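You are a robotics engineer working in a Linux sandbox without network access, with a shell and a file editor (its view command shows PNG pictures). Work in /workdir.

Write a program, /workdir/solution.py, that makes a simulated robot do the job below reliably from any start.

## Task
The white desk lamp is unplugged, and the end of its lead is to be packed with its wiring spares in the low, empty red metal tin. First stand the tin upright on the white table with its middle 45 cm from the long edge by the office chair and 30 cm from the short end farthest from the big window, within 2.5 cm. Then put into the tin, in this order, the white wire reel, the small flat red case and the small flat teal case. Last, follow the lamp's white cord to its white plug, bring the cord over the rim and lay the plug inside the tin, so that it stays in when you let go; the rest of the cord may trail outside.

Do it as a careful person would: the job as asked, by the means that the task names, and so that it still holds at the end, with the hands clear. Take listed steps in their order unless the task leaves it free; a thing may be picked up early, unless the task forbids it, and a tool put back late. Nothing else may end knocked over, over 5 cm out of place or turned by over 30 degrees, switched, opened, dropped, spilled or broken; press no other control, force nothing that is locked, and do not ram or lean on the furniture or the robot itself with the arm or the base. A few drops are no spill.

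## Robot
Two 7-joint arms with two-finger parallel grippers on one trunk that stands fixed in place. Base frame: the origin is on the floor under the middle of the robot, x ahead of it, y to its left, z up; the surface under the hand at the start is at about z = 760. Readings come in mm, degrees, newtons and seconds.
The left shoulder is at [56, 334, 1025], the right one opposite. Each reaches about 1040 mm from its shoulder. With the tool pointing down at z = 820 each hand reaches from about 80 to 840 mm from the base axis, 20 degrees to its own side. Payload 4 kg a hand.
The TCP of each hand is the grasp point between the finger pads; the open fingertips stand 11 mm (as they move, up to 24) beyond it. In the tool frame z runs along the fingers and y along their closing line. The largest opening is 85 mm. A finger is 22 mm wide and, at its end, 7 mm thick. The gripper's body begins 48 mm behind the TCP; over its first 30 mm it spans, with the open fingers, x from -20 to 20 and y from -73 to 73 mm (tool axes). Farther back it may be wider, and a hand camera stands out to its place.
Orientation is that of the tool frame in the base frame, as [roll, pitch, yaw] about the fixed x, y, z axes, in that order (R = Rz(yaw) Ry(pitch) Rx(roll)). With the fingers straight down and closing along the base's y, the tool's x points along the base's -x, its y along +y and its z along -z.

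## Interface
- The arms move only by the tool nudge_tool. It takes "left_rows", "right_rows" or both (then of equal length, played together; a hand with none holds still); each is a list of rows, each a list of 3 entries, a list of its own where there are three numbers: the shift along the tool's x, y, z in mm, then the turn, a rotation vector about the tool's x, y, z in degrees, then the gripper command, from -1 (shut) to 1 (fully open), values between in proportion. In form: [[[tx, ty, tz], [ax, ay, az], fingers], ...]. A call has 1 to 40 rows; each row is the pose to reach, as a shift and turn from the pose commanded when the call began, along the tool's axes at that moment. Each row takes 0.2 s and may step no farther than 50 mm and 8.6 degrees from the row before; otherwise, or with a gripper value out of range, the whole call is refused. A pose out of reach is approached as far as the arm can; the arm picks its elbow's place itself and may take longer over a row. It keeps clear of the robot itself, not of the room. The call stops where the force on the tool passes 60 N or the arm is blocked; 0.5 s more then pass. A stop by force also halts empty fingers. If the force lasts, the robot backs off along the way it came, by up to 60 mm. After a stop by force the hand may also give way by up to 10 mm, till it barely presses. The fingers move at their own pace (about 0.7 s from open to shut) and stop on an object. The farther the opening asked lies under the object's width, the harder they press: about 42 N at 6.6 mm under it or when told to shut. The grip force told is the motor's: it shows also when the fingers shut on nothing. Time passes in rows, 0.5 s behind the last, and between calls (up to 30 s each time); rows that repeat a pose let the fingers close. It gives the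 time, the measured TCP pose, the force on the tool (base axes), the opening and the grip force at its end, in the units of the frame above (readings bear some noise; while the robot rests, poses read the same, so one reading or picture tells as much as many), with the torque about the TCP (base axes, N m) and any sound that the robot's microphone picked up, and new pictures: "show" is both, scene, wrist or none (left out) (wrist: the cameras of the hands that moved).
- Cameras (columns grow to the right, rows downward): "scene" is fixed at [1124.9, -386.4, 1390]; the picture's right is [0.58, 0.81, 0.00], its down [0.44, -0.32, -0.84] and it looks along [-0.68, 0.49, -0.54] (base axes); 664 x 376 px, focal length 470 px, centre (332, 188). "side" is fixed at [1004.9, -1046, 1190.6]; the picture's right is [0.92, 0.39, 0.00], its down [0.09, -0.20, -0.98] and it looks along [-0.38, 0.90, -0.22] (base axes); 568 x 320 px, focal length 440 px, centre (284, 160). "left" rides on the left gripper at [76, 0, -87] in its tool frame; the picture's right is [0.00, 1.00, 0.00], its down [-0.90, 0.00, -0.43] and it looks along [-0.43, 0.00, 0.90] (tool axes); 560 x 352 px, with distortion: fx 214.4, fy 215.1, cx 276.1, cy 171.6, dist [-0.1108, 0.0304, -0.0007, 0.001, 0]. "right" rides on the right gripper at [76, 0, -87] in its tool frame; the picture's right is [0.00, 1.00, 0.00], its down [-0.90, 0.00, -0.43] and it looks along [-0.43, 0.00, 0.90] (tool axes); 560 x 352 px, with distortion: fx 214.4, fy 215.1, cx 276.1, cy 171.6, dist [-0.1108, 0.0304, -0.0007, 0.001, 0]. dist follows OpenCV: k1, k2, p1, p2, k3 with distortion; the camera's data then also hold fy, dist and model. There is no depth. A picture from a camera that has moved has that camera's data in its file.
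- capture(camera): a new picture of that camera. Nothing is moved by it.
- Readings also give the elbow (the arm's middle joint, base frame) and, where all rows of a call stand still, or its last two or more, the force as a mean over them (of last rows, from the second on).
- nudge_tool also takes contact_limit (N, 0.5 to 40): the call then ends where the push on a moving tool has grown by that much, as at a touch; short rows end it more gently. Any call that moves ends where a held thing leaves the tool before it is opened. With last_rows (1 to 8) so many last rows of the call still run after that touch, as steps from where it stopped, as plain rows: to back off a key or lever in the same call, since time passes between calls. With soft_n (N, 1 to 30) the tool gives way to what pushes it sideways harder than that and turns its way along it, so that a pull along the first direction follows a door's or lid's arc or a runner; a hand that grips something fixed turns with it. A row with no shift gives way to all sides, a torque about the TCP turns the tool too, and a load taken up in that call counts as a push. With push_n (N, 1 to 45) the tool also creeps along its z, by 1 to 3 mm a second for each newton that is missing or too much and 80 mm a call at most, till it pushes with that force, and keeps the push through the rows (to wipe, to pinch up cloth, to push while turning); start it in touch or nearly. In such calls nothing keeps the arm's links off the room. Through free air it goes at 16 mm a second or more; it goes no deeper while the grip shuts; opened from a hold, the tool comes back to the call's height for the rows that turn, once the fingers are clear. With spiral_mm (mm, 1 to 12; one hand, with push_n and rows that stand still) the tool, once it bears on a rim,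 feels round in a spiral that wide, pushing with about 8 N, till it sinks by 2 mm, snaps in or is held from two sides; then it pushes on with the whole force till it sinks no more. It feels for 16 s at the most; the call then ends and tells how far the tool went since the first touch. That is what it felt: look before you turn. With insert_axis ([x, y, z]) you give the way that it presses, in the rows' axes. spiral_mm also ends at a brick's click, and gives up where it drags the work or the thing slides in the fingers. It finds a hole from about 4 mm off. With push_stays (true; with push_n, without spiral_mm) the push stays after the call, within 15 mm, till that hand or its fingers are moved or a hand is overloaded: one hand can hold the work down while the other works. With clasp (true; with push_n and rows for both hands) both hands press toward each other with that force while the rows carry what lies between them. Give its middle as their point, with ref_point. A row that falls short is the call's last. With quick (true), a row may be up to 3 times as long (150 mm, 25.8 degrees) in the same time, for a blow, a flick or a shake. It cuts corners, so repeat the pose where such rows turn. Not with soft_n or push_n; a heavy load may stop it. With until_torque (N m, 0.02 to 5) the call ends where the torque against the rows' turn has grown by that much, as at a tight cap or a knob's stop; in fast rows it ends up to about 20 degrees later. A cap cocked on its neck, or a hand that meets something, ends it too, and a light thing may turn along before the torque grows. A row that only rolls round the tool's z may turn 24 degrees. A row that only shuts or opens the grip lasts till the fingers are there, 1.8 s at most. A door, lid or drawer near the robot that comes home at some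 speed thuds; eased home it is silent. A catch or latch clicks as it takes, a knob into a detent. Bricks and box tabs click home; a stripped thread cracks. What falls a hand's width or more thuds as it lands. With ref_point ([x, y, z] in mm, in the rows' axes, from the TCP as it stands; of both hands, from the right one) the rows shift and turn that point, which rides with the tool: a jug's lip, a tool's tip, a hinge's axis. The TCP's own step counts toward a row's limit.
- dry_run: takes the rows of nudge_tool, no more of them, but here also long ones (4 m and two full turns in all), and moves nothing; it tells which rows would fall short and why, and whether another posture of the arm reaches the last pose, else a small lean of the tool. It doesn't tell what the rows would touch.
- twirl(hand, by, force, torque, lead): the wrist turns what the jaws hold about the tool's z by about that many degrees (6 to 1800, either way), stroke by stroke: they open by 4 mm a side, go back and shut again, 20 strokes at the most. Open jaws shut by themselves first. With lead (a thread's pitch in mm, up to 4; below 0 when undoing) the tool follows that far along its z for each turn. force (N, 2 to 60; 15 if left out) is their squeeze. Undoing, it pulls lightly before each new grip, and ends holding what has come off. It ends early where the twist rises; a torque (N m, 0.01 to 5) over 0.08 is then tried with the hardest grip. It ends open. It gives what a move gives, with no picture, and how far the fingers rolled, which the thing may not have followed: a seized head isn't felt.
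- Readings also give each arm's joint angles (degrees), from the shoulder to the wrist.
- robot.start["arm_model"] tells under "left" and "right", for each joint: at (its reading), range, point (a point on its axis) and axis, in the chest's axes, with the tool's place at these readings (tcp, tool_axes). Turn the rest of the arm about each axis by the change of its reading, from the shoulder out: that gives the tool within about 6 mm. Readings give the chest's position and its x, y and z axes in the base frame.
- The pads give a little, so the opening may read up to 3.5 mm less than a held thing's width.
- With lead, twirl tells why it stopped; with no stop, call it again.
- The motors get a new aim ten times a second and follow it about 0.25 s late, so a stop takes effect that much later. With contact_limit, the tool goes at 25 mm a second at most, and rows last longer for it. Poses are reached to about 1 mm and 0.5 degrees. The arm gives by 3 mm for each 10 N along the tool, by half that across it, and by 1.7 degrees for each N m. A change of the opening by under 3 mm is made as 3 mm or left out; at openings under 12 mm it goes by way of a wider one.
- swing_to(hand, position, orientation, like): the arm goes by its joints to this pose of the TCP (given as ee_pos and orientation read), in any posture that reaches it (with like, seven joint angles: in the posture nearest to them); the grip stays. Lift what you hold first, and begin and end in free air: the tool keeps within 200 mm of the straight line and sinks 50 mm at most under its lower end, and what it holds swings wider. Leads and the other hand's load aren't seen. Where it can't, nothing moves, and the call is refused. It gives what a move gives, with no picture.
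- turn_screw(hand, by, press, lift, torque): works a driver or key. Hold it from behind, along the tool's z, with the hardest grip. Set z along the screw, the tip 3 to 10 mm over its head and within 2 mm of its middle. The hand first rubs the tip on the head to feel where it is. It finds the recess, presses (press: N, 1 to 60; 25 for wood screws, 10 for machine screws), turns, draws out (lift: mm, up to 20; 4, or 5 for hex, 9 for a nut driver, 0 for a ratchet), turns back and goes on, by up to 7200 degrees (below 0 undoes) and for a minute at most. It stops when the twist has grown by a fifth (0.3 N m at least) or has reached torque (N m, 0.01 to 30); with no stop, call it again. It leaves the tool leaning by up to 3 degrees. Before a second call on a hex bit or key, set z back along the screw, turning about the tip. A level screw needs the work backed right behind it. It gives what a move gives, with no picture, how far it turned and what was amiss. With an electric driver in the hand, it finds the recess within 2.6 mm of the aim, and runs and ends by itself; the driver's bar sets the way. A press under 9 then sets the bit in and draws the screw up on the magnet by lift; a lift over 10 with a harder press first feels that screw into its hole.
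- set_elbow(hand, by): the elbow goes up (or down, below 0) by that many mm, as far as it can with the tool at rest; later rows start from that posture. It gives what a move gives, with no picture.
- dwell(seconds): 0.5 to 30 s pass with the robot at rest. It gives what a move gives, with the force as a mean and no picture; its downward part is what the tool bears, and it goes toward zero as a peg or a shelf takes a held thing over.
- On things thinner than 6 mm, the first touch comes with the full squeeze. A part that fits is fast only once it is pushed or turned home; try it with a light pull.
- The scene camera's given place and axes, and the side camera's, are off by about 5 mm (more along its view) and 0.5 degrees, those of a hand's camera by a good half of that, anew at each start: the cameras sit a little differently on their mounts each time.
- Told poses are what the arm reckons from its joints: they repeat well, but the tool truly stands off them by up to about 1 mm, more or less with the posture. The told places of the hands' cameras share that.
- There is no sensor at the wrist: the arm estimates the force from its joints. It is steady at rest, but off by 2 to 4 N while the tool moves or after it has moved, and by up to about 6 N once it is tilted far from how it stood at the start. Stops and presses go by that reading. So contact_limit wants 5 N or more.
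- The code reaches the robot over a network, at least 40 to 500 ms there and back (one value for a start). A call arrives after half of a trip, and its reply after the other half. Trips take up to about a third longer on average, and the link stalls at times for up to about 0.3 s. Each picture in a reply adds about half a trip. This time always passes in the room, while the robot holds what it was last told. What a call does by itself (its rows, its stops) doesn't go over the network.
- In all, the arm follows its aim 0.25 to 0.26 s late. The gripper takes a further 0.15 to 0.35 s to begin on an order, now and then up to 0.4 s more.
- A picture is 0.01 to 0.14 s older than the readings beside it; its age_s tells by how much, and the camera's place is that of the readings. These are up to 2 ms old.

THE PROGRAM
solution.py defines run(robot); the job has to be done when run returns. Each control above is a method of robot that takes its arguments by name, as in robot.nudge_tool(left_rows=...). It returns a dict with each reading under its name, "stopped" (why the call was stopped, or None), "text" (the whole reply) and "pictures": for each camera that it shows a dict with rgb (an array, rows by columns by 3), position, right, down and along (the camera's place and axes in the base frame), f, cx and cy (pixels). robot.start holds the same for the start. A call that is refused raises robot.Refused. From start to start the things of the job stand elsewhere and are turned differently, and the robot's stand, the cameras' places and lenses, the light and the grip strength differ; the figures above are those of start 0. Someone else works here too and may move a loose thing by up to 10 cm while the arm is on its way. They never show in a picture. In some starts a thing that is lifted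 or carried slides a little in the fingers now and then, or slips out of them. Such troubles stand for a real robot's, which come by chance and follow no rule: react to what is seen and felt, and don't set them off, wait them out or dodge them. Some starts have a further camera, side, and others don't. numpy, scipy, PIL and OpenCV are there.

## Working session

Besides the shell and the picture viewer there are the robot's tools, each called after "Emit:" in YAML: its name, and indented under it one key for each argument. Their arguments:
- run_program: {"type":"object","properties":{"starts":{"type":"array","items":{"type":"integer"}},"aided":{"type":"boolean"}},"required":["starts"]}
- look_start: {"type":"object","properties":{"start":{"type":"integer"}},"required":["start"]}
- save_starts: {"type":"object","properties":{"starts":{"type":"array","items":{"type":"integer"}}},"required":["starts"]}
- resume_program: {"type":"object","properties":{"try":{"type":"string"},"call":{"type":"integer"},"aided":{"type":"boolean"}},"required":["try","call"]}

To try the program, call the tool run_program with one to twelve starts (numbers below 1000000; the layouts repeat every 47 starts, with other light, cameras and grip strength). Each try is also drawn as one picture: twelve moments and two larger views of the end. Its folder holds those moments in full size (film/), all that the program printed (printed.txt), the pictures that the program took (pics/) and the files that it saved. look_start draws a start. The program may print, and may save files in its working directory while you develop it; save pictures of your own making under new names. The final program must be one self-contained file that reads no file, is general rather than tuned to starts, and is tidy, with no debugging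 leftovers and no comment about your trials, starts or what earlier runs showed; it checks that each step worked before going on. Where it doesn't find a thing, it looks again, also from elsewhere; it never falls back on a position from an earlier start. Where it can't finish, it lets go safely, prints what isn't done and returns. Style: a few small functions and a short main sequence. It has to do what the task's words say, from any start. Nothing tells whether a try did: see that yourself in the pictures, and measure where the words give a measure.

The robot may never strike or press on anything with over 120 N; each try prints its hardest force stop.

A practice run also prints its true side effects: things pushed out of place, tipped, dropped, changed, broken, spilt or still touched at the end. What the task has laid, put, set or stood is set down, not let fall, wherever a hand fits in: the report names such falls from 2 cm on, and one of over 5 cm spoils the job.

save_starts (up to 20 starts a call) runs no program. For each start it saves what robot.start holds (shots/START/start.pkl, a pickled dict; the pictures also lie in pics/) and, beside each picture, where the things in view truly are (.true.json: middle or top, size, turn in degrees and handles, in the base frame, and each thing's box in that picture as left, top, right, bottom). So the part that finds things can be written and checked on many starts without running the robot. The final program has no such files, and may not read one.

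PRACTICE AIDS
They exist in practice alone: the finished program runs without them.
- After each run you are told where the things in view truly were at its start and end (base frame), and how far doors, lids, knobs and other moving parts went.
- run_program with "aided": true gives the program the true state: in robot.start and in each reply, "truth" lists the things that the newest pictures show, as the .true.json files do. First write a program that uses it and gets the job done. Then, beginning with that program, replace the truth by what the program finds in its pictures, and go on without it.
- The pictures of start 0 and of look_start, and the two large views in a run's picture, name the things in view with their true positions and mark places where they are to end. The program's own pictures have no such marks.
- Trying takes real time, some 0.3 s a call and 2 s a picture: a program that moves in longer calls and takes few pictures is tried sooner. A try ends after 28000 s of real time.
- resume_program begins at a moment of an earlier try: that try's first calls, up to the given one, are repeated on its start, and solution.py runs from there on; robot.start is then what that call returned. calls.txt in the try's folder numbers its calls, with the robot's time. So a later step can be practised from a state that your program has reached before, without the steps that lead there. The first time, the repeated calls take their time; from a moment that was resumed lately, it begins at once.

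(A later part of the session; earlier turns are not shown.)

```bash
cd /workdir; cat src/c_zplug.py src/d_arm.py src/e_room.py
```

```text
# ---------------------------------------------------------------- finding the plug

PLUG_HALF, PLUG_BEVEL = np.array([19.8, 17.7, 12.0]), 5.5
PLUG_BALLS = np.array([(*(corner * (PLUG_HALF - PLUG_BEVEL)), PLUG_BEVEL) for corner in np.array(list(product((-1, 1), repeat=3)))]
                      + [(0, 9.5, -29, 2), (0, -9.5, -29, 2), (30, 0, 2.5, 4), (45, 0, 2.5, 2)])


def cordless(view, place):
    """The brightness map with bright lines as thin as the cord wiped out."""
    size = 2 * int(4 / view.millimetres(place) + 0.5) + 1
    image = cv2.morphologyEx(view.grey, cv2.MORPH_OPEN, cv2.getStructuringElement(cv2.MORPH_ELLIPSE, (size, size)))
    return np.where(view.hidden, np.float32(np.nan), cv2.GaussianBlur(image, (0, 0), 0.6))


def box_outline(C, R, eye):
    """The six straight edges that bound the plug's body as seen from the eye: middles, half lengths, normals, shares."""
    sight, axes, core = unit(C - eye)[:, None], R.transpose(0, 2, 1), PLUG_HALF - PLUG_BEVEL
    normals = unit(np.cross(axes, sight))
    normals = np.concatenate([normals, -normals], 1)
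    middles = C[:, None] + (np.sign(np.round(normals @ R, 4)) * core) @ axes + PLUG_BEVEL * normals
    reach = np.tile(axes * core[:, None], (1, 2, 1))
    lengths = np.linalg.norm(np.cross(reach, sight), axis=-1)
    return middles, reach, normals, lengths / lengths.sum(1, keepdims=True)


def edge_marks(view, image, middles, reach, normals, gap, count, darker):
    """How clearly straight edges show, a brighter inside counting for more than a darker one."""
    def mark(step):
        return np.log1p(np.minimum(np.abs(step), 0.25) / 0.03) * np.where(step.T > 0, 1, darker).T

    centre = view.project(middles)
    along, across = view.project(middles + reach) - centre, view.project(middles + gap * normals) - centre
    pixels = centre[:, :, None] + along[:, :, None] * np.linspace(-0.9, 0.9, count)[:, None]
    steps = np.nan_to_num(sample(image, pixels - across[:, :, None]) - sample(image, pixels + across[:, :, None]))
    return (mark(steps).mean(2) + mark(steps.mean(2))) / 2


def pin_marks(view, C, R, gap):
    """How clearly the two pins show as thin lines, where the plug's body doesn't hide them."""
    points = np.array(list(product([0], (-9.5, 9.5), (-18, -23, -28))))
    eye = ((view.eye - C)[:, None] @ R)
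    through = points + eye * (-PLUG_HALF[2] - points[:, 2:]) / np.maximum(eye[..., 2:], 1)
    shown = np.clip((np.abs(through) - PLUG_HALF)[..., :2].max(-1) / 3, 0, 1)
    middles, across = C[:, None] + points @ R.transpose(0, 2, 1), (3 + gap) * unit(np.cross(R[:, :, 2], C - view.eye))[:, None]
    left, middle, right = (sample(view.maps["grey"], view.project(middles + side * across)) for side in (-1, 0, 1))
    ridge = np.maximum(np.minimum(left, right) - middle, 0.5 * (middle - np.maximum(left, right)))
    return (np.nan_to_num(np.log1p(np.clip(ridge, 0, 0.2) / 0.03) - 0.4) * shown).mean(1)


def sleeve_marks(view, C, R, gap):
    """How clearly the cord's sleeve shows: bright against the table, but also shaded in front of the plug."""
    sight, sleeve = unit(C - view.eye), R[:, :, 0]
    away, normals = (sleeve * sight).sum(1), unit(np.cross(sleeve, sight))[:, None] * [[1], [-1]]
    middles = (C + 28 * sleeve + 2.5 * R[:, :, 2])[:, None] + 4.4 * normals
    darker = np.where(away < -0.7, 0.7, -0.3)
    marks = edge_marks(view, view.maps["grey"], middles, 5 * sleeve[:, None], normals, gap, 3, darker)
    return ((marks.mean(1) + marks.min(1)) / 2 - 0.4) * np.clip(2.2 * (0.75 - away), 0, 1)


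def plug_score(views, place):
    """A score for poses of the plug (x towards its cord, pins along -z), by its outline, sleeve and pins."""
    bodies = [cordless(view, place) for view in views]

    def score(C, R, size):
        total = 0
        for view, body in zip(views, bodies):
            gap = 1.3 * view.millimetres(place) * max(1, size / 1.5)
            middles, reach, normals, shares = box_outline(C, R, view.eye)
            outline = (edge_marks(view, body, middles, reach, normals, gap, 5, 0.5) * shares).sum(1)
            total = total + outline + 0.22 * sleeve_marks(view, C, R, gap) + 0.4 * pin_marks(view, C, R, gap)
        return total / len(views)
    return score


def plug_foot(C, R):
    """The height of the plug's lowest point over the table."""
    return (C[:, 2:] + R[:, 2] @ PLUG_BALLS[:, :3].T - PLUG_BALLS[:, 3]).min(1) - TABLE


def resting(C, R):
    """A bonus for poses in which the plug can lie on the table, most likely on its pins."""
    foot = plug_foot(C, R)
    askew = 0.3 * np.minimum(np.abs(R[:, 2, 1]), 0.25) + 0.12 * (R[:, 2, 2] < -0.2) + np.maximum(-R[:, 2, 0] - 0.55, 0)
    return 0.08 - 0.03 * np.maximum(-foot - 2, 0) - 0.015 * np.maximum(foot - 2, 0) - askew


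def fit_plug(views, place, on_table=True):
    """The pose of the plug near the place, and how well it suits the pictures."""
    looks, random = plug_score(views, place), np.random.default_rng(0)

    def score(C, R, size):
        return looks(C, R, size) + on_table * resting(C, R)

    angles = random.uniform(-1, 1, (8000, 3)) * [180, 50, 120]
    angles[:4000 * on_table, 2] = 0
    R = Rotation.from_euler("ZYX", angles, degrees=True).as_matrix()
    C = place + 8 * random.normal(size=(8000, 3))
    C[:, 2] -= on_table * plug_foot(C, R)
    best = np.argsort(-score(C, R, 4.5))[:200]
    C, R, _ = refine(score, C[best], R[best], 4, np.eye(3), np.eye(3), 10, 12)
    C, R = np.repeat(C[:8], 8, 0), (R[:8, None] @ Rotation.create_group("D4").as_matrix()).reshape(-1, 3, 3)
    C, R, scores = refine(score, C, R, 2, np.eye(3), np.eye(3), 12, 24)
    return Pose(C[0], R[0]), scores[0]


def spot_plug(views, places, count):
    """The likeliest plugs round the given places on the table, as (pose, score), the best one first."""
    C = np.repeat(places + 28 * UP, 4, axis=0)
    R = np.tile([turn("z", yaw) for yaw in (0, 22, 45, 67)], (len(places), 1, 1))
    found = []
    for view in views:
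        middles, reach, normals, shares = box_outline(C, R, view.eye)
        marks = edge_marks(view, cordless(view, places.mean(0)), middles, reach, normals, 5.0, 3, 0.25)
        scores = (np.sqrt(marks) * shares).sum(1)
        for _ in range(count):
            place = C[scores.argmax()]
            scores = np.where(np.linalg.norm(C - place, axis=1) < 35, -1, scores)
            showing = [other for other in views if np.isfinite(sample(other.maps["grey"], other.project(place)))]
            if showing and all(apart(place, pose.p) > 20 for pose, _ in found):
                found.append(fit_plug(showing, place))
    return sorted(found, key=lambda plug: -plug[1])

# ---------------------------------------------------------------- the hand's shape and the room it needs

def fingertip(opening):
    """How far the fingertips stand beyond the TCP."""
    return np.sqrt(57.5 ** 2 - (opening / 2 - 5.7) ** 2) - 33.1


def hand_balls(opening):
    """Balls (x, y, z, radius in the tool frame) that fill the fingers, the gripper, its camera and the wrist."""
    tip, half = fingertip(opening), opening / 2
    finger = [(half + out, tip - back, r) for out, back, r in
              [(3.5, 3.5, 3.5), (3.5, 12, 3.5), (4, 21, 4), (5, 30, 5), (9, 39, 6), (17, 45, 7), (25, 51, 7)]]
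    finger += [((half + 85) / 2, (tip - 126) / 2, 8), (60, -78, 10)]
    balls = [(side * max(11 - r, 8 * (r > 5)), jaw * y, z, r) for y, z, r in finger for jaw in (-1, 1) for side in (-1, 1)]
    balls += [(0, 0, z, r) for z, r in [(-105, 40), (-140, 44), (-180, 47), (-225, 47), (-270, 47), (-310, 52)]]
    balls += [(0, 20, -70, 21), (0, -20, -70, 21), (82, 0, -100, 28), (-48, 0, -125, 28),
              (55, 20, -180, 35), (55, -20, -180, 35)]
    return np.array(balls, float)


Block = namedtuple("Block", "pose half rounding")


def distance_to(block, points):
    """Signed distance of points from an upright block with rounded corners."""
    q = np.abs((points - block.pose.p) @ block.pose.R) - block.half
    flat = q[..., :2] + block.rounding
    side = np.linalg.norm(np.maximum(flat, 0), axis=-1) + np.minimum(flat.max(-1), 0) - block.rounding
    return np.hypot(np.maximum(side, 0), np.maximum(q[..., 2], 0)) + np.minimum(np.maximum(side, q[..., 2]), 0)


def clearance(poses, balls, blocks):
    """For each pose, the least gap between the balls and the blocks, and between the balls and the table."""
    points = np.array([pose.p + balls[:, :3] @ pose.R.T for pose in poses])
    gaps = np.min([(distance_to(block, points) - balls[:, 3]).min(1) for block in blocks], axis=0)
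    return gaps, (points[..., 2] - balls[:, 3]).min(1) - TABLE


# ---------------------------------------------------------------- one arm

class Arm:
    def __init__(self, robot, side):
        self.robot, self.side, self.reading = robot, side, robot.start
        self.home = Pose(np.array([430.0, 260.0, 1080.0] if side == "left" else [340.0, -440.0, 1100.0]), attitude(0, 15))
        self.asked, self.load = 85.0, None
        self.offset, self.trust = np.zeros(3), 0.5

    @property
    def pose(self):
        return Pose(np.array(self.reading[self.side + "_ee_pos"]), turn("xyz", *self.reading[self.side + "_orientation"]))

    @property
    def opening(self):
        return self.reading[self.side + "_grip_width"]

    def bearing(self, point):
        return heading_of(point - SHOULDER[self.side])

    def twist(self, pose):
        return abs(wrap(heading_of(pose.R[:, 0]) - self.bearing(pose.p)))

    def reaches(self, pose):
        wrist = backed(pose, 309.5).p
        return 275 < np.linalg.norm(wrist - SHOULDER[self.side]) < 718 and self.twist(pose) < 135

    def view(self, picture):
        """The picture as a view; with the jaws wide open it also serves to check the camera's mount."""
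        if self.opening > 84:
            offset, trust = camera_offset(View(picture, self.pose, self.opening), self.opening)
            if trust > self.trust:
                self.offset, self.trust = offset, trust
        return View(picture, self.pose, self.opening, self.offset)

    def look(self):
        return self.view(self.robot.capture(camera=self.side)["pictures"][self.side])

    def play(self, poses, **options):
        start = inverse(self.pose)
        fingers = float(np.clip(self.asked / 42.5 - 1, -1, 1))
        steps = [compose(start, pose) for pose in poses]
        rows = [[s.p.tolist(), Rotation.from_matrix(s.R).as_rotvec(degrees=True).tolist(), fingers] for s in steps]
        self.reading = self.robot.nudge_tool(**{self.side + "_rows": rows}, show="none", **options)
        if self.load and (self.opening < self.load.least or "left the tool" in (self.reading["stopped"] or "")):
            name, self.load = self.load.name, None
            raise Trouble(f"the {name} left the fingers")
        return self.reading["stopped"]

    def follow(self, goals, step, **options):
        poses = path(self.pose, goals, step, 7.0)
        for first in range(0, len(poses), 40):
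            stopped = self.play(poses[first:first + 40], **options)
            if stopped:
                return stopped
        return None

    def move(self, *goals, step=36.0):
        """Go through the poses on straight lines."""
        stopped = self.follow(goals, step)
        if stopped:
            raise Trouble(f"the {self.side} arm was stopped: {stopped}")

    def feel(self, *goals, limit=7.0):
        """Go slowly and stop at a touch; gives the way that is left."""
        self.follow(goals, 5.0, contact_limit=limit)
        return float(np.linalg.norm(goals[-1].p - self.pose.p))

    def grip(self, opening):
        self.asked, self.load = opening, None
        self.play([self.pose] * 2)
        return self.opening

    def raise_elbow(self):
        """Bring the elbow back up where it has swung out sideways."""
        if abs(self.reading[self.side + "_joint angles"][2]) > 40 and self.reading[self.side + "_elbow"][2] < 1300:
            self.reading = self.robot.set_elbow(hand=self.side, by=250)

    def swing_home(self):
        """Take up the usual posture: elbow up, camera ahead."""
        turn_in = self.bearing(self.home.p) * (1 if self.side == "right" else -1)
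        self.reading = self.robot.swing_to(
            hand=self.side, position=self.home.p.tolist(), like=[turn_in, 10, 0, 90, 0, 60, 0],
            orientation=Rotation.from_matrix(self.home.R).as_euler("xyz", degrees=True).tolist())

# ---------------------------------------------------------------- the table and what stands on it

# In the table's frame x runs along the edge by the chair and y along the short end, from their common corner.
GOAL = np.array([300.0, 450.0, 0.0])
WORK_AREA = (800, 680)
LOOKOUTS = [(230, 230, 72, 450), (470, 170, 68, 420), (270, 500, 68, 380), (100, 100, 78, 330), (100, 400, 72, 330),
            (620, 120, 62, 300), (520, 380, 60, 330), (300, 60, 72, 300)]  # x, y, how steeply and from how far
CORD_LOOKOUTS = [(240, 760, 62, 330), (320, 430, 68, 360), (130, 470, 70, 330)]
CORD_ROOT, CORD_LENGTH = np.array([480.0, 760.0, 0.0]), 560.0
FURNISHING = {  # middle, half sizes, turn, rounding
    "lamp head": ((500, 570, 298), (192, 24, 14), 0, 0), "lamp arm": ((500, 650, 370), (25, 75, 70), 0, 0),
    "lamp post": ((515, 700, 215), (30, 18, 215), 0, 0), "lamp foot": ((530, 685, 10), (62, 67, 12), 0, 0),
    "speaker": ((106, 912, 54), (40, 40, 54), 10, 10), "spool": ((599, 100, 23), (18, 18, 23), 0, 18),
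    "pot": ((660, 880, 95), (165, 125, 97), 0, 30), "stapler": ((720, 700, 20), (100, 60, 20), 0, 0),
    "canvas": ((400, 925, 95), (95, 60, 97), 0, 0), "tall canvas": ((320, 960, 140), (80, 22, 140), 0, 0),
    "wall": ((400, 1100, 240), (900, 110, 600), 0, 0), "cart": ((-200, 800, -60), (180, 250, 200), 0, 0),
    "mat": ((900, 405, -20), (252, 146, 20), 0, 0),
}


def table_edges(view):
    """Points in the table's plane where a plain, pale surface ends, with the directions into that surface."""
    rgb = cv2.GaussianBlur(view.picture["rgb"], (0, 0), 1).astype(np.float32)
    low, high = rgb.min(2), rgb.max(2)
    slope = np.stack([cv2.Sobel(low, cv2.CV_32F, 1, 0), cv2.Sobel(low, cv2.CV_32F, 0, 1)], -1)
    free = ~ndimage.binary_dilation(view.hidden, iterations=12)
    plain = free & (high - low < 0.22 * high) & (low > 0.55 * np.percentile(low[free], 90)) & (np.linalg.norm(slope, axis=-1) < 32)
    rows, columns = np.nonzero(free & (cv2.Canny(np.int16(slope[..., 0]), np.int16(slope[..., 1]), 40, 80, L2gradient=True) > 0))
    pixels, inward = np.c_[columns, rows], unit(slope[rows, columns])
    points, further, inside = (view.on_plane(pixels + step, TABLE) for step in (0, inward[:, ::-1] * [-1, 1], inward))
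    normals = unit(np.cross(further - points, UP))
    normals *= np.sign(((inside - points) * normals).sum(1, keepdims=True))
    good = np.all([sample(np.float32(plain), pixels + step * inward) > 0.5 for step in (6, 10, 14)], axis=0)
    good &= ((points - view.eye) @ view.axes[2] > 0) & (np.linalg.norm(points - view.eye, axis=1) < 1000)
    return np.c_[points, normals][good]


def find_table(views):
    """The table's frame, from the two edges that meet at the corner before the robot."""
    edges = np.concatenate([table_edges(view) for view in views])

    def strongest_line(inward):
        offsets = edges[edges[:, 3:] @ inward > 0.95, :3] @ inward
        votes = ndimage.gaussian_filter1d(np.histogram(offsets, 800, (-200, 600))[0].astype(float), 3)
        return votes.max(), votes.argmax() - 199.5

    frames = [turn("z", yaw) for yaw in np.arange(-75, -15, 0.2)]
    lines = np.array([[strongest_line(R[:, axis]) for axis in (0, 1)] for R in frames])
    best = lines[:, :, 0].prod(1).argmax()
    if lines[best, :, 0].min() < 2:
        raise Trouble("the table's corner is not to be seen")
    return Pose(frames[best] @ [*lines[best, :, 1], TABLE], frames[best])
```

```bash
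cd /workdir; cat src/f_bench.py src/g_handle.py
```

```text
# ---------------------------------------------------------------- what is known, and getting about

Load = namedtuple("Load", "name pose least")


def block_of(name, pose):
    kind = KINDS[name]
    middle = [*pose.p[:2], pose.p[2] if name == "plug" else pose.p[2] + kind.half[2]]
    return Block(upright(middle, heading_of(pose.R[:, 0])), np.array(kind.half), kind.rounding)


class Bench:
    """The arms, the table, where the things on it were last seen and which ones are in the tin."""

    def __init__(self, robot):
        self.left, self.right = Arm(robot, "left"), Arm(robot, "right")
        self.views = [arm.view(robot.start["pictures"][arm.side]) for arm in (self.left, self.right)]
        self.table = find_table(self.views)
        self.things, self.packed = {}, []

    def spot(self, x, y, z=0.0):
        return self.table.p + self.table.R @ [x, y, z]

    @property
    def goal(self):
        return self.spot(*GOAL)

    def blocks(self, but=()):
        fixed = [Block(compose(self.table, upright(middle, yaw)), np.array(half), rounding)
                 for middle, half, yaw, rounding in FURNISHING.values()]
        return fixed + [block_of(name, pose) for name, pose in self.things.items() if name not in but]

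    def room(self, arm, poses, opening, but=()):
        """The gap round the hand at each pose; far below zero where the arm can't take the pose."""
        gaps = np.full(len(poses), -100.0)
        able = [index for index, pose in enumerate(poses) if arm.reaches(pose)]
        if able:
            sideways, below = clearance([poses[index] for index in able], hand_balls(opening), self.blocks(but))
            gaps[able] = np.where(below > 0, sideways, -100)
        return gaps

    def travel(self, arm, goal):
        """Go to the pose by the shortest way that leaves room: straight, over the things or drawn back."""
        def turning_points(pose):
            back = unit((SHOULDER[arm.side] - pose.p) * [1, 1, 0])
            return [shifted(pose, max(TABLE + height - pose.p[2], 0) * UP + far * back)
                    for height, far in [(0, 0), (90, 0), (140, 0), (90, 120), (180, 120), (200, 240)]]

        def cost(way):
            poses = path(start, way, 30, 10)
            gaps, below = clearance(poses, balls, blocks)
            beyond = sum(not arm.reaches(pose) for pose in poses)
            return len(poses) + 8 * beyond + (np.maximum(30 - np.minimum(gaps, below + 10), 0) ** 2).sum() / 30

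        start, balls, blocks = arm.pose, hand_balls(max(arm.asked, arm.opening)), self.blocks()
        if arm.load:
            body = block_of(arm.load.name, upright((0, 0, 0), 0))
            corners = body.pose.p + (body.half - body.half[2]) * list(product((-1, 1), (-1, 1), [0]))
            balls = np.r_[balls, np.c_[arm.load.pose.p + corners @ arm.load.pose.R.T, [body.half[2]] * 4]]
        ways = []
        for first, last in product(turning_points(start), turning_points(goal)):
            middle = (first.p + last.p) / 2
            ways += [[first, last, goal], [first, Pose(middle, attitude(arm.bearing(middle), 25)), last, goal]]
        way = min(ways, key=cost)
        for pose in [pose for pose in way if np.linalg.norm(pose.p - start.p) * np.linalg.norm(pose.p - goal.p) > 1] + [goal]:
            arm.move(pose)
            arm.raise_elbow()

    def look_at(self, arm, point, down=70.0, far=400.0, aside=0.0):
        """A view of the point from about that steeply above, that far off and that much from the side."""
        def pose_for(swing, dip, further):
            heading, slope = arm.bearing(point) + aside + swing, down + dip
            R = attitude(heading, 115.5 - slope)
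            return Pose(point - (far + further) * turn("ZY", heading, slope)[:, 0] - R @ CAMERA, R)

        changes = np.array(list(product((0, -10, 10, -20, 20, -35, 35), (0, -8, 8, -16, -24, -32), (0, 30, 60, 100))))
        poses = [pose_for(*change) for change in changes]
        sights = np.array([np.linspace(point, pose.p + pose.R @ CAMERA, 20) for pose in poses])
        free = np.min([distance_to(block, sights).min(1) for block in self.blocks() if distance_to(block, point) > 15], axis=0)
        costs = np.abs(changes) @ [1, 1.2, 0.25] + 10 * np.maximum(25 - self.room(arm, poses, 85), 0) + 2 * np.maximum(28 - free, 0)
        arm.asked = arm.asked if arm.load else 85
        self.travel(arm, poses[costs.argmin()])
        return arm.look()

    def image_for(self, view, name):
        tone = KINDS[name].tone
        if name == "tin" or "tin" not in self.things:
            return view.maps[tone]
        return view.without(tone, self.things["tin"].p + np.r_[circle(55, 60, 16), circle(46, 0, 16)][:, :3])

    def notice(self, view, name):
        """Look for the thing all over the table in the view, and note its pose if it is there."""
        kind, image = KINDS[name], self.image_for(view, name)
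        places = spots(view, image, kind.spot, 2 * kind.half[2], self.table, WORK_AREA, 8 if name == "reel" else 3)
        pose, score = fit(view, image, name, places) if len(places) else (None, 0)
        if score > kind.sure:
            self.things[name] = pose
        return score > kind.sure

    def confirm(self, view, name, within):
        """Check that the thing still lies as it was last seen, and note its pose more exactly."""
        before = self.things[name]
        pose, score = fit(view, self.image_for(view, name), name, before.p[None], 4.0)
        if score > 0.8 * KINDS[name].sure and apart(pose.p, before.p) < within and pose.R[:, 0] @ before.R[:, 0] > 0.94:
            self.things[name] = pose
            return
        del self.things[name]
        self.notice(view, name)
        raise Trouble(f"the {name} isn't as it was last seen")

    def search(self, names):
        """Look over the table from one place after another till all the things are found; gives the views."""
        views = []
        for x, y, down, far in LOOKOUTS:
            missing = [name for name in names if name not in self.things]
            if not missing:
                break
            views.append(self.look_at(self.left, self.spot(x, y), down, far))
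            for name in missing:
                self.notice(views[-1], name)
        return views

    def where(self, name):
        if name not in self.things:
            find_plug(self) if name == "plug" else self.search([name])
        if name not in self.things:
            raise Trouble(f"the {name} is not to be seen")
        return self.things[name]


# ---------------------------------------------------------------- choosing a grip, taking and setting down

# Both poses are the tool's in the thing's frame: as the jaws come round it, and once they have squared it.
Grip = namedtuple("Grip", "entry hold opening width cost")
Plan = namedtuple("Plan", "arm grip target")


def fingers_at(tip, R, width):
    return backed(Pose(np.array(tip, float), R), fingertip(width))


def tin_grips(opening):
    """The tin is taken by its wall, on the right or the left."""
    for heading, tilt, side in product(range(0, 360, 15), (15, 22, 30, 38), (-1, 1)):
        hold = compose(upright((0, 0, 0), heading), fingers_at((0, 45 * side, 36), attitude(0, tilt, -9 * side), 2))
        yield Grip(hold, hold, opening, 6, 0)


def spare_grips(name, tilts, either_way=False):
    """The reel is taken from any side, a case by its ends or, if either way will do, also by its sides."""
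    headings = range(0, 360, 15) if name == "reel" else range(0, 360, 90 if either_way else 180)
    for heading, tilt, play in product(headings, tilts, (22, 12)):
        width = 38 if "case" in name and heading % 180 else KINDS[name].width
        tip = (-3, 0, 12) if name == "reel" else (-7, 0, 2.5 + 11 * np.sin(np.radians(tilt)))
        hold = compose(upright((0, 0, 0), heading), fingers_at(tip, attitude(0, tilt), width))
        yield Grip(hold, hold, width + play, width, 12 - play / 2)


def ease(bench, arm, poses, opening, but, way=50):
    """How well the hand can come to the poses: by the room round it, an upright tool and an untwisted wrist."""
    gaps = np.minimum(bench.room(arm, poses, opening, but), bench.room(arm, [backed(pose, way) for pose in poses], opening, but))
    strain = [arm.twist(pose) / 30 + np.degrees(np.arccos(-pose.R[2, 2] * 0.999)) / 8 for pose in poses]
    return np.where(gaps > 0, np.minimum(gaps, 15) - strain, -np.inf)


def plan_move(bench, name, grips, targets, arms, into=()):
    """The best arm, grip and target (from pairs of a pose and its cost), or None if none will do."""
    thing, grips, picks = bench.where(name), list(grips), []
    for arm, opening in product(arms, {grip.opening for grip in grips}):
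        alike = [grip for grip in grips if grip.opening == opening]
        marks = ease(bench, arm, [compose(thing, grip.entry) for grip in alike], opening, [name])
        picks += [(mark - grip.cost - 6 * (arm is bench.right), arm, grip) for mark, grip in zip(marks, alike) if mark > -np.inf]
    best, plan = -np.inf, None
    for mark, arm, grip in sorted(picks, key=lambda pick: -pick[0])[:60] if targets else []:
        poses = [compose(target, grip.hold) for target, _ in targets]
        marks = mark + ease(bench, arm, poses, grip.opening, [name, *into]) - [cost for _, cost in targets]
        if marks.max() > best:
            best, plan = marks.max(), Plan(arm, grip, targets[marks.argmax()][0])
    return plan


def take(bench, name, plan):
    """Grip the thing and lift it, looking at it again before and after the fingers come round it."""
    arm, grip = plan.arm, plan.grip
    check = confirm_plug if name == "plug" else Bench.confirm
    arm.asked = 85
    bench.travel(arm, backed(compose(bench.things[name], grip.entry), 65))
    check(bench, arm.look(), name, 20)
    entry = compose(bench.things[name], grip.entry)
    arm.grip(grip.opening)
    arm.move(backed(entry, 42))
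    if arm.feel(entry) > 5:
        raise Trouble(f"the fingers met something at the {name}")
    check(bench, arm.look(), name, 7)
    width = arm.grip(0)
    if not (abs(width - grip.width) < 4.5 if grip.width else width > 20):
        arm.grip(grip.opening)
        raise Trouble(f"the grip on the {name} is {width:.0f} mm wide")
    del bench.things[name]
    arm.load = Load(name, inverse(grip.hold), width / 2 if name == "tin" else width / 3)
    arm.move(shifted(arm.pose, 30 * UP), step=10)


def let_go(arm, play):
    arm.grip(arm.opening + play)
    arm.move(backed(arm.pose, 55), step=10)


def set_down(bench, arm, target):
    """Lower the held thing till the table bears it, and let go."""
    name, pose = arm.load.name, compose(target, inverse(arm.load.pose))
    bench.travel(arm, shifted(pose, 25 * UP))
    arm.feel(shifted(pose, -5 * UP))
    let_go(arm, 18)
    bench.things[name] = target


def free_spots(bench, name):
    """Poses on the near part of the table, clear of the other things and the goal, that suit the left hand."""
    others = [pose.p for other, pose in bench.things.items() if other != name] + [bench.goal]
    places = [bench.spot(x, y) for x, y in product(range(90, 400, 60), range(90, 340, 60))]
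    gaps = [min(apart(place, other) for other in others) for place in places]
    return [(upright(place, bench.left.bearing(place) + flip), max(170 - gap, 0) / 10 + apart(place, bench.spot(200, 200)) / 50)
            for place, gap in zip(places, gaps) if gap > 115 for flip in (0, 180)]


def fetch_near(bench, name):
    """Bring a spare, with either hand, to where the left hand can take it well."""
    grips = spare_grips(name, (5, 15, 25, 35, 45), either_way=True)
    plan = plan_move(bench, name, grips, free_spots(bench, name), [bench.left, bench.right])
    if plan is None:
        raise Trouble(f"no hand can get at the {name}")
    if plan.arm is bench.right:
        bench.travel(bench.left, bench.left.home)
    take(bench, name, plan)
    set_down(bench, plan.arm, plan.target)
    if plan.arm is bench.right:
        bench.travel(bench.right, bench.right.home)
```

```bash
cd /workdir; cat src/h_plug.py src/i_job.py; cat dev/build.sh dev/rec.py dev/wrap_.py dev/res1.py
```

```text
# ---------------------------------------------------------------- handling the plug

def bare_table(bench, view):
    """The view with all blanked that is known not to be the table, the cord or the plug."""
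    rows, columns = view.hidden.shape
    pixels = np.stack(np.meshgrid(np.arange(1.5, columns, 4), np.arange(1.5, rows, 4)), -1)
    floor = view.on_plane(pixels, TABLE)
    known = (((floor - bench.table.p) @ bench.table.R)[..., :2].min(-1) < 10) | ((floor - view.eye) @ view.axes[2] < 0)
    for block, height in product(bench.blocks(["plug"]), (0, 20, 40, 60, 80, 100, 140, 180)):
        if height < min(block.pose.p[2] + block.half[2] + 10, view.eye[2]) - TABLE:
            known |= distance_to(block, floor + (view.eye - floor) * height / (view.eye[2] - TABLE)) < 8
    view = copy(view)
    view.hide(cv2.resize(np.uint8(known), (columns, rows), interpolation=cv2.INTER_NEAREST) > 0)
    return view


def likely_plugs(bench, views, centre, radius):
    """The likeliest plugs that lie on the table within the radius of the centre, clear of the other things."""
    places = bench.table.p + np.array(list(product(range(10, 760, 6), range(150, 960, 6), [0]))) @ bench.table.R.T
    places = places[np.linalg.norm((places - centre)[:, :2], axis=1) < radius]
    places = places[np.min([distance_to(block, places + 20 * UP) for block in bench.blocks(["plug"])], axis=0) > 12]
    return spot_plug([bare_table(bench, view) for view in views], places, 4) if len(places) else []


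def inspect_plug(bench, place):
    """Look closely round the place from three sides, and note the plug's pose if it is there."""
    bench.things["plug"] = upright(place, 0)
    views = [bench.look_at(bench.left, place, 78, 220)]
    for pose, _ in likely_plugs(bench, views, place, 130)[:1]:
        bench.things["plug"] = pose
        views += [bench.look_at(bench.left, pose.p, down, 190, aside) for aside, down in [(30, 50), (0, 42)]]
        bench.things["plug"], score = fit_plug(views, pose.p)
        if score > KINDS["plug"].sure:
            return True
    del bench.things["plug"]
    return False


def cord_views(bench, aside=0):
    return [bench.look_at(bench.left, bench.spot(x, y), down, far, aside) for x, y, down, far in CORD_LOOKOUTS]


def find_plug(bench):
    """Look over all that the cord can reach, and take the likeliest plug that also holds up from close by."""
    for aside in (0, -25):
        for pose, _ in likely_plugs(bench, cord_views(bench, aside), bench.spot(*CORD_ROOT), CORD_LENGTH)[:2]:
            if inspect_plug(bench, pose.p):
                return


def fresh_plug(bench):
    """The plug's pose, as seen just now."""
    if "plug" in bench.things:
        inspect_plug(bench, bench.things["plug"].p)
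    return bench.where("plug")


def confirm_plug(bench, view, name, within):
    before = bench.things[name]
    C, R, scores = refine(plug_score([view], before.p), np.tile(before.p, (4, 1)), np.tile(before.R, (4, 1, 1)), 2.0, np.eye(3)[:2], UP[None])
    note("confirm_plug", scores[0], C[0] - before.p)
    if scores[0] < 0.7 * KINDS[name].sure or apart(C[0], before.p) > within + 3:
        raise Trouble("the plug isn't as it was last seen")


def cord_strain(bench, plug, target):
    """By how many degrees the plug at the target is turned against its springy cord, which swings about the lamp."""
    root = bench.spot(*CORD_ROOT)
    swing = heading_of(target.p - root) - heading_of(plug.p - root)
    return abs(wrap(heading_of(target.R[:, 0]) - heading_of(plug.R[:, 0]) - swing))


def fine_plug_grips():
    """Grips on the plug's two sides; the jaws may come a little askew, as they square it when they shut."""
    for heading, rise, lean, swivel in product((0, 180), range(-30, 81, 10), (0, -10, 10, -20, 20), (0, -12, 12, -24, 24)):
        R = turn("y", rise) @ attitude(heading, 0)
        tip = -3 * R[:, 2]
        askew = np.hypot(lean, swivel)
        yield Grip(fingers_at(tip, R @ turn("XZ", lean, swivel), 36), fingers_at(tip, R, 36), 60 + 10 * (askew > 15), 36, askew / 4)


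def rough_plug_grips(bench):
    """Any level grip on the plug that will serve to move it."""
    plug = bench.things["plug"]
    for swing, tilt, depth, play in product(range(-90, 91, 8), range(5, 72, 6), (4, -3), (10, 20)):
        R = plug.R.T @ attitude(bench.left.bearing(plug.p) + swing, tilt)
        across = np.abs(R[:, 1])
        opening = 4 * round((2 * across @ (PLUG_HALF - PLUG_BEVEL) + 2 * PLUG_BEVEL + play) / 4)
        askew = np.degrees(np.arccos(min(across.max(), 1)))
        hold = fingers_at((depth - 5 * across[0]) * R[:, 2], R, 36)
        yield Grip(hold, hold, opening, None, askew / 5 + 3 * across[0] + (4 - depth) / 2 + (20 - play) / 2)


def plug_spots(bench, plug):
    """Poses in which the plug lies handy, with its cord at ease and off the goal."""
    root = bench.spot(*CORD_ROOT)
    others = [pose.p for name, pose in bench.things.items() if name != "plug"] + [bench.goal]
    lead, targets = np.clip(apart(plug.p, root) + 15, 310, 430), []
    for angle, swing in product(range(185, 222, 4), range(-180, 180, 12)):
        place = root + bench.table.R @ turn("z", angle)[:, 0] * lead
        gap = min(apart(place, other) for other in others)
        target = Pose(np.r_[place[:2], plug.p[2]], turn("z", swing) @ plug.R)
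        if gap > 110:
            targets.append((target, max(190 - gap, 0) / 5 + apart(place, SHOULDER["left"]) / 15 + cord_strain(bench, plug, target) / 8))
    return targets


def fetch_plug(bench):
    """Bring the plug into the open, beside the goal."""
    plan = plan_move(bench, "plug", rough_plug_grips(bench), plug_spots(bench, bench.things["plug"]), [bench.left])
    if plan is None:
        raise Trouble("the hand can't get at the plug")
    take(bench, "plug", plan)
    set_down(bench, plan.arm, plan.target)


# ---------------------------------------------------------------- the steps of the job

# For each spare: the height on which it comes to lie, and how far it can lie towards the tin's far wall.
TRIES = 4
STACK = {"reel": (4, 14), "red case": (24, 14.5), "teal case": (38, 17)}
LOWEST = 15  # with a spare held lower than this, the knuckles would wedge in the tin's rim


def tin_frame(bench):
    """The tin's place, with x towards the wall by which the spares are stacked."""
    return upright(bench.where("tin").p, bench.left.bearing(bench.goal) - 8)


def survey(bench):
    """Take up the working posture, find the things and measure the table anew from all the views."""
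    bench.right.swing_home()
    bench.left.swing_home()
    views = bench.search(["tin", *SPARES])
    along_cord = cord_views(bench)
    bench.table = find_table(bench.views + views + along_cord)
    for pose, score in likely_plugs(bench, along_cord, bench.spot(*CORD_ROOT), CORD_LENGTH)[:1]:
        note("survey plug", (pose.p - bench.table.p) @ bench.table.R, score * 100)
        if score > KINDS["plug"].sure:
            bench.things["plug"] = pose


def goal_is_bare(bench, view):
    """Whether neither the plug nor its cord shows where the tin is to stand."""
    rings = np.concatenate([circle(radius, 2, 90) for radius in range(2, 72, 2)])[:, :3] + bench.goal
    if "tin" in bench.things:
        hull = view.hull(bench.things["tin"].p + np.r_[circle(60, 60, 16), circle(52, 0, 16)][:, :3])
        rings = rings[[cv2.pointPolygonTest(hull, pixel, False) < 0 for pixel in view.project(rings).tolist()]]
    ridges = sample(cv2.GaussianBlur(view.grey - cordless(view, bench.goal), (0, 0), 0.8), view.project(rings))
    note("bare", np.sort(np.nan_to_num(ridges))[-10:-9] * 100, np.nanmedian(ridges) * 100)
    return (ridges > 0.045).sum() < 10


def stand_tin(bench):
    """Clear the goal, stand the tin on it and check where it stands."""
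    for name in SPARES:
        if name in bench.things and apart(bench.things[name].p, bench.goal) < 95:
            fetch_near(bench, name)
    for _ in range(2 * ("plug" not in bench.packed)):
        if apart(bench.where("plug").p, bench.goal) > 150 and goal_is_bare(bench, bench.look_at(bench.left, bench.goal, 70, 280)):
            break
        fresh_plug(bench)
        fetch_plug(bench)
    targets = [(upright(bench.goal, yaw), abs(yaw) * bool(bench.packed)) for yaw in range(-180, 180, 15)]
    plan = plan_move(bench, "tin", tin_grips(22 if bench.packed else 34), targets, [bench.left])
    if plan is None:
        raise Trouble("the hand can't get at the tin")
    take(bench, "tin", plan)
    set_down(bench, plan.arm, upright(plan.target.p, heading_of(plan.target.R[:, 0])))
    bench.things["tin"] = upright(bench.goal, 0)
    check_tin(bench)


def check_tin(bench):
    view = bench.look_at(bench.left, bench.where("tin").p + 40 * UP, 80, 220)
    bench.confirm(view, "tin", 20)
    return view


def shows_in_tin(bench, view, name):
    """Whether the spare's colour shows on top of the stack."""
    floor, offset = STACK[name]
    top = compose(tin_frame(bench), upright((offset, 0, floor + 2 * KINDS[name].half[2]), 0)).p
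    values = sample(view.maps[KINDS[name].tone], view.project(top + np.r_[circle(11, 0, 16), circle(16, 0, 16)][:, :3]))
    note("shows", name, np.isfinite(values).mean() * 100, (values > 0.15).mean() * 100)
    return (values > 0.15).mean() > 0.35


def pack(bench, name):
    """Lay a spare on the stack by the tin's far wall, which leaves a gap for the plug on the near side."""
    arm, (floor, offset) = bench.left, STACK[name]

    def in_tin(x, height):
        return compose(tin_frame(bench), upright((x, 0, height), 0))

    def direct_plan():
        tilt = next((tilt for tilt in range(11, 35) if arm.reaches(
            compose(in_tin(offset, 85), fingers_at((-7, 0, 6), attitude(0, tilt), 50)))), 35)
        yaws = range(0, 360, 15) if name == "reel" else (0, 180)
        targets = [(compose(in_tin(offset, floor), upright((0, 0, 0), yaw)), 0) for yaw in yaws]
        return plan_move(bench, name, spare_grips(name, [tilt]), targets, [arm], ["tin"])

    plan = direct_plan()
    if plan is None:
        fetch_near(bench, name)
        plan = direct_plan()
    if plan is None:
        raise Trouble(f"the left hand can't get at the {name}")
    take(bench, name, plan)
    hold = Pose(*compose(upright((0, 0, 0), -heading_of(plan.grip.hold.R[:, 0])), plan.grip.hold))
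    bench.travel(arm, compose(in_tin(10, 80), hold))
    bench.confirm(arm.look(), "tin", 12)
    arm.move(compose(in_tin(10, 70), hold))
    way = [(11, 58), (offset, floor + 14), (offset, max(floor - 2, LOWEST))]
    short = arm.feel(*[compose(in_tin(x, height), hold) for x, height in way])
    note("short", short)
    if short > 15:
        arm.move(compose(in_tin(10, 85), hold), step=10)
        raise Trouble(f"the {name} doesn't go down into the tin")
    if short > 1.5:
        arm.move(shifted(arm.pose, 1.5 * UP))
    let_go(arm, 6)
    if not shows_in_tin(bench, check_tin(bench), name):
        raise Trouble(f"the {name} doesn't show in the tin")
    bench.packed.append(name)


def plug_berths(bench, plug):
    """Poses of the plug in the gap beside the stack, nose down and square to the gap, each with its cost."""
    pitch, berths = np.degrees(np.arcsin(plug.R[2, 0])), []
    for yaw, x, y, leans, dips in [(90, -22, -3, (8, 12, 16, 20), (10, 20, 30, 40, 50)), (-90, -22, 3, (8, 12, 16, 20), (10, 20, 30, 40, 50)),
                                   (0, -25, 0, [0], (5, 15, 25)), (180, -24, 0, [0], (25, 35, 45))]:
        for lean, dip in product(leans, dips):
            target = compose(tin_frame(bench), Pose(np.array([x, y, 60.0]), turn("YZY", -lean, yaw, -dip)))
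            berths.append((target, cord_strain(bench, plug, target) / 8 + max(lean - 8, 0) / 3 + abs(dip - max(pitch, 25)) / 6))
    return berths


def lay_plug(bench):
    """Bring the plug over the rim and lower it into the gap beside the stack."""
    def direct_plan():
        return plan_move(bench, "plug", fine_plug_grips(), plug_berths(bench, fresh_plug(bench)), [arm], ["tin"])

    def over_berth(height):
        return compose(shifted(plan.target, bench.things["tin"].p - tin + (height - 60) * UP), plan.grip.hold)

    arm, tin = bench.left, bench.where("tin").p
    plan = direct_plan()
    if plan is None or cord_strain(bench, bench.things["plug"], plan.target) > 80:
        fetch_plug(bench)
        plan = direct_plan()
    if plan is None:
        raise Trouble("there is no good grip on the plug")
    _R = tin_frame(bench).R.T @ plan.target.R
    note("berth yaw", heading_of(_R[:, 0]), "dip", np.degrees(np.arcsin(_R[2, 0])), "lean", np.degrees(np.arcsin(_R[2, 1])), "strain", cord_strain(bench, bench.things["plug"], plan.target))
    take(bench, "plug", plan)
    bench.travel(arm, over_berth(108))
    bench.confirm(arm.look(), "tin", 12)
    arm.move(over_berth(100))
    short = arm.feel(over_berth(46))
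    note("short", short); arm.look()
    if short > 1.5:
        arm.move(shifted(arm.pose, 1.5 * UP))
    let_go(arm, 12)
    plug = plug_in_tin(bench)
    if plug is None:
        raise Trouble("the plug doesn't show in the tin")
    bench.packed.append("plug")


def plug_in_tin(bench):
    """The plug's pose if it shows within the tin's rim."""
    views = [check_tin(bench)]
    tin = tin_frame(bench)
    views += [bench.look_at(bench.left, tin.p + 60 * UP, 60, 190, aside) for aside in (30, -30)]
    fits = [fit_plug(views, tin.p + tin.R @ place, on_table=False) for place in [(-22, 0, 52), (-10, 0, 70)]]
    pose, score = max(fits, key=lambda found: found[1])
    note("   plug in tin", (pose.p - 9.5 * pose.R[:, 2] - tin.p) @ tin.R, "body", (pose.p - tin.p) @ tin.R, "cord", pose.R[:, 0] @ tin.R, "top", pose.R[:, 2] @ tin.R, score * 100)
    return pose if score > KINDS["plug"].sure and apart(pose.p, tin.p) < 36 else None


def recover(bench):
    """After a mishap: set down what a hand still holds, and draw the hands back."""
    for arm in (bench.left, bench.right):
        if arm.load:
            name = arm.load.name
            held = compose(arm.pose, arm.load.pose)
            targets = plug_spots(bench, Pose(np.r_[held.p[:2], TABLE + 25], held.R)) if name == "plug" else free_spots(bench, name)
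            marks = ease(bench, arm, [compose(target, inverse(arm.load.pose)) for target, _ in targets], 60, [])
            set_down(bench, arm, targets[(marks - [cost for _, cost in targets]).argmax()][0])
        elif arm.pose.p[2] < TABLE + 70 and arm.pose.R[2, 2] < -0.3:
            arm.move(backed(arm.pose, 55), step=15)
    if apart(bench.right.pose.p, bench.right.home.p) > 20:
        bench.travel(bench.right, bench.right.home)


def next_step(bench):
    """The first part of the job that is still to do: its words and its function."""
    if "tin" not in bench.things or apart(bench.things["tin"].p, bench.goal) > 16:
        return "standing the tin at its place", stand_tin
    for name in SPARES:
        if name not in bench.packed:
            return f"putting the {name} into the tin", lambda bench: pack(bench, name)
    if "plug" not in bench.packed:
        return "laying the plug into the tin", lay_plug
    return None


def run(robot):
    bench = Bench(robot)
    survey(bench)
    work(robot, bench)


def work(robot, bench):
    tries = Counter()
    while (step := next_step(bench)) and tries[step[0]] < TRIES:
        tries[step[0]] += 1
        try:
            recover(bench)
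            step[1](bench)
        except Trouble as trouble:
            print(f"Trouble in {step[0]}: {trouble}.")
            note("TROUBLE", trouble)
    bench.travel(bench.left, bench.left.home)
    step = next_step(bench)
    print(f"Not done: {step[0]}, and what follows it." if step else "The tin stands at its place, packed.")
#!/bin/bash
cd /workdir
cat src/[a-z]_*.py dev/rec.py dev/wrap_.py "$@" > solution.py && python -c "import ast;ast.parse(open('solution.py').read())" && wc -l solution.py


# DEV ONLY
import pickle, time
LOG = []
TRUTH = {}
NAMES = {"scrap tin": "tin", "wire reel": "reel", "clip case": "red case", "washer case": "teal case", "desk lamp plug": "plug"}
_notes = open("notes.txt", "w")
def note(*a):
    s = " ".join(str(np.round(x, 1)) if isinstance(x, (np.ndarray, float, np.floating)) else str(x) for x in a)
    _notes.write(s + "\n"); _notes.flush()
class Recorder:
    def __init__(s, robot):
        s.r = robot; s.start = robot.start; s.Refused = robot.Refused; s.n = 0; s.tag = "start"; s.keep(robot.start, "start", {})
    def keep(s, o, name, kw):
        import inspect
        who = ">".join(f.function for f in inspect.stack(0)[2:9][::-1] if f.function not in ("play", "call", "<module>", "run", "main", "<lambda>"))
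        for t in o.get("truth") or []:
            TRUTH[NAMES.get(t["name"], t["name"])] = t
        if o.get("pictures"):
            LOG.append((s.n, who, o)); note(s.n, "pic", list(o["pictures"]), who)
        elif "left_ee_pos" in o:
            side = "right" if "right_rows" in kw or kw.get("hand") == "right" else "left"
            note(s.n, who, side[0], "t", o["time_s"], o[side + "_ee_pos"], o[side + "_orientation"], "F", o[side + "_ft_force"], "w", o[side + "_grip_width"], o[side + "_grasp_force"], [round(j) for j in o[side + "_joint angles"]], round(o[side + "_elbow"][2]), o["stopped"] or "", [l for l in o["text"].split("\n") if "sound" in l or "heard" in l] or "")
    def __getattr__(s, name):
        def call(*a, **kw):
            o = getattr(s.r, name)(*a, **kw); s.n += 1; s.keep(o, name, kw); return o
        return call
    def save(s):
        pickle.dump(LOG, open("log.pkl", "wb"))

_run = run
def rel(bench, n):
    t = TRUTH.get(n)
    if not t or "tin" not in TRUTH: return ""
    R = turn("z", bench.left.bearing(bench.goal) - 8)
    return f"{n} {np.round((np.array(t['centre']) - np.r_[TRUTH['tin']['centre'][:2], 760]) @ R).astype(int).tolist()} t{t['tilt']}"
def _logged(f):
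    def g(*a, **k):
        note(">>", f.__name__, *[x for x in a if isinstance(x, str)])
        try: r = f(*a, **k)
        finally:
            b = a[0]
            if f.__name__ in ("check_tin",) and TRUTH: note("   in tin:", *[rel(b, n) for n in (*SPARES, "plug")], "tin-goal", np.array(TRUTH["tin"]["centre"][:2]) - b.goal[:2], "tilt", TRUTH["tin"]["tilt"])
        if f.__name__ == "plan_move": note("   plan", r and (r.arm.side, r.grip.opening, round(float(r.grip.cost), 1), ((r.target.p - b.table.p) @ b.table.R).round().tolist()))
        return r
    return g
for _n in ("stand_tin", "pack", "lay_plug", "fetch_plug", "fetch_near", "find_plug", "check_tin", "plan_move"):
    globals()[_n] = _logged(globals()[_n])
_fit_plug = fit_plug
def fit_plug(views, place, *a, **k):
    r = _fit_plug(views, place, *a, **k)
    if sys._getframe(1).f_code.co_name == "inspect_plug":
        b = sys._getframe(1).f_locals["bench"]; t = TRUTH.get("plug")
        note("   plug", (r[0].p - b.table.p) @ b.table.R, "boot", heading_of(r[0].R[:, 0]) + 45, "pitch", np.degrees(np.arcsin(r[0].R[2, 0])), "roll", np.degrees(np.arcsin(r[0].R[2, 1])), "up", r[0].R[2, 2], "score", r[1] * 100, *(["err", r[0].p - 9.5 * r[0].R[:, 2] - t["centre"], wrap(heading_of(r[0].R[:, 1]) - t["yaw"]), "tilt", t["tilt"]] if t else []))
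    return r
import sys
_fit = fit
def fit(view, image, name, places, *a):
    pose, score = _fit(view, image, name, places, *a)
    t = TRUTH.get(name)
    note("   fit", name, len(places), round(score * 100), pose.p[:2], *(["err", pose.p[:2] - t["centre"][:2], wrap(heading_of(pose.R[:, 0]) - t["yaw"] - 90) * ("case" in name)] if t else []))
    return pose, score
def run(robot):
    robot = Recorder(robot)
    try: RESUME(robot) if RESUME else _run(robot)
    finally: robot.save()
RESUME = None
def RESUME(robot):
    b = Bench.__new__(Bench); b.left, b.right = Arm(robot, "left"), Arm(robot, "right")
    b.left.look(); t = np.array([*TRUTH["tin"]["centre"][:2], 760.])
    cs = [np.array([220, 35, 760]) + turn("z", -45) @ [u, v, 0] for u, v in [(0,0),(50,-50),(50,0),(100,0),(100,-50),(50,50)]]
    b.table = upright(min(cs, key=lambda c: apart(c + turn("z", -45) @ GOAL, t)), -45)
    b.things = {"tin": upright(t, 0)}; b.packed = list(SPARES)
    global tin_frame
    tin_frame = lambda bench: upright(bench.where("tin").p, bench.left.bearing(bench.goal))
    work(robot, b)
```

```bash
cd /workdir; ls runs; ls runs/008_start8; cat dev/n.sh dev/k.sh dev/show.py; cat dev/data.py dev/pd.py; nproc; free -g
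```

```text
002_start8
003_start0
003_start1
003_start10
003_start12
003_start13
003_start14
003_start2
003_start3
003_start4
003_start6
003_start7
003_start9
004_start16
004_start2
004_start5
004_start6
005_start16
006_start0
006_start19
006_start2
006_start3
007_start0
007_start19
007_start2
007_start3
008_start0
008_start1
008_start2
008_start4
008_start5
008_start6
008_start7
008_start8
calls.txt
film
film.png
log.pkl
notes.txt
pics
printed.txt
solution.py
#!/bin/bash
# compact notes: n.sh run from to
sed -e 's/_run_module_as_main>_run_code>//; s/_run>//; s/g>//g; s/>follow//; s/; the commanded pose.*//; s/the force on the tool changed by as much as was asked/touch/' /workdir/runs/$1/notes.txt | grep -v ' pic ' | sed -n "${2:-1},${3:-999}p" | cut -c1-215
#!/bin/bash
for r in "$@"; do for d in /workdir/runs/$r; do echo "=== $(basename $d)"; /workdir/dev/n.sh $(basename $d) | grep -E '^(>> (fetch|lay|find)|   plug|TROUBLE|berth|survey plug|   in tin.*plug .-?[0-9]{1,2}, -?[0-9]{1,2},)' | cut -c1-190; done; done
import sys,pickle,glob
from common import *
ims=[]
for a in sys.argv[2:]:
    run,ns=a.split(':'); L={n:(w,o) for n,w,o in pickle.load(open(glob.glob(f'/workdir/runs/{run}')[0]+'/log.pkl','rb'))}
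    for n in ns.split(','):
        n=list(L)[int(n)] if int(n)<0 else int(n)
        for k,p in L[n][1]['pictures'].items():
            ims.append(lab(p['rgb'],f'{run[-7:]} {n} {k}'))
sheet(ims,int(sys.argv[1]),'/workdir/tmp/a.png')
import sys,os,glob,pickle,importlib.util,numpy as np,cv2,time
from common import sheet,lab,truth,load
def build(parts):
    src=''.join(open(f).read() for f in parts); m=type(sys)('S'); exec(compile(src,'S','exec'),m.__dict__); return m
S=build(sorted(glob.glob('/workdir/src/[a-z]_*.py')))
from lib0 import CORN,U,V
NAMES={"scrap tin":"tin","wire reel":"reel","clip case":"red case","washer case":"teal case","desk lamp plug":"plug"}
def table_of(s): 
    c=CORN[s%47]; return S.upright(np.array([220,35,760])+c[0]*U+c[1]*V,-45)
def pose_of(o,side): return S.Pose(np.array(o[side+'_ee_pos']),S.turn('xyz',*o[side+'_orientation']))
def tool_of(pic):
    A=np.array([pic['right'],pic['down'],pic['along']]); c,s=np.cos(np.radians(25.5)),np.sin(np.radians(25.5))
    B=np.array([[0,1,0],[-c,0,-s],[-s,0,c]]); R=A.T@B; return S.Pose(np.array(pic['position'])-R@S.CAMERA,R)
def old_views(tags=('sR','sL','f0','f1')):
    for d in sorted(glob.glob('/workdir/runs/003_*')):
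        s=int(d.split('start')[1]); L=dict(pickle.load(open(d+'/log.pkl','rb')))
        T={NAMES[k]:v for k,v in truth(s).items() if k in NAMES}
        for t in tags:
            if t in L:
                T={**T,**{NAMES[x['name']]:x for x in L[t].get('truth') or [] if x['name'] in NAMES}}
                for side,pic in L[t]['pictures'].items():
                    if side in('left','right'): yield s,t,side,pic,pose_of(L[t],side),85,T
def new_views(pattern):
    for d in sorted(glob.glob('/workdir/runs/'+pattern)):
        if not os.path.exists(d+'/log.pkl'): continue
        s=int(d.split('start')[1].split('_')[0]); W={}
        for l in open(d+'/notes.txt'):
            f=l.split()
            if ' w ' in l and f[0].isdigit(): W[int(f[0])]=(f[2],float(f[f.index('w')+1]))
        for n,who,o in pickle.load(open(d+'/log.pkl','rb')):
            T={NAMES[t['name']]:t for t in o.get('truth') or [] if t['name'] in NAMES}
            for side,pic in o['pictures'].items():
                if side in('left','right'):
                    w=[v[1] for k,v in W.items() if k<=n and v[0]==side[0]]
                    yield s,(n,who),side,pic,tool_of(pic),(w[-1] if w else 85),T
# plug data sets: (start, tag, views, truth dict)
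from t8 import *
def psets(pattern='006*'):
    G=defaultdict(dict);TT={}
    far=[];close=[]
    for s,t,side,v,T in calibrated(old_views(('f0','f1','p0','p2','p3'))): G[s][t]=v; TT[s]=T
    for s in sorted(G):
        far.append((s,'old',[G[s]['f1'],G[s]['f0']],TT[s])); close.append((s,'old',[G[s][t] for t in('p2','p3','p0')],TT[s]))
    for d in sorted(glob.glob('/workdir/runs/'+pattern)):
        TA={}; run=[]; last=None
        for s,(n,who),side,v,T in calibrated(new_views(os.path.basename(d))):
            TA={**TA,**T}
            kind='far' if 'cord_views' in who else 'close' if 'inspect_plug' in who else None
            run=run+[v] if kind==last else [v]; last=kind
            if kind=='far' and len(run)==2: far.append((s,n,run,TA)); last=None
            if kind=='close' and len(run)==3:
                c=np.array(TA['plug']['centre']); last=None
                if 'plug' in T and np.linalg.norm(run[-1].project(c)-[276,172])<90: close.append((s,n,run,TA))
    def uniq(L):
        out=[];seen=defaultdict(int)
        for x in L:
            k=(x[0],x[1]=='old',tuple(np.round(np.array(x[3]['plug']['centre'])/15)),tuple(np.round(np.array(x[3]['tin']['centre'])/50))); seen[k]+=1
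            if seen[k]<=1: out.append(x)
        return out
    return uniq(far),uniq(close)
def bench_of(s,T):
    b=S.Bench.__new__(S.Bench); b.table=table_of(s); b.packed=[]
    b.things={n:S.upright([*T[n]['centre'][:2],760],T[n]['yaw']+90) for n in('tin',*S.SPARES) if n in T}; return b
2
               total        used        free      shared  buff/cache   available
Mem:               3           0           3           0           0           3
Swap:              0           0           0
```

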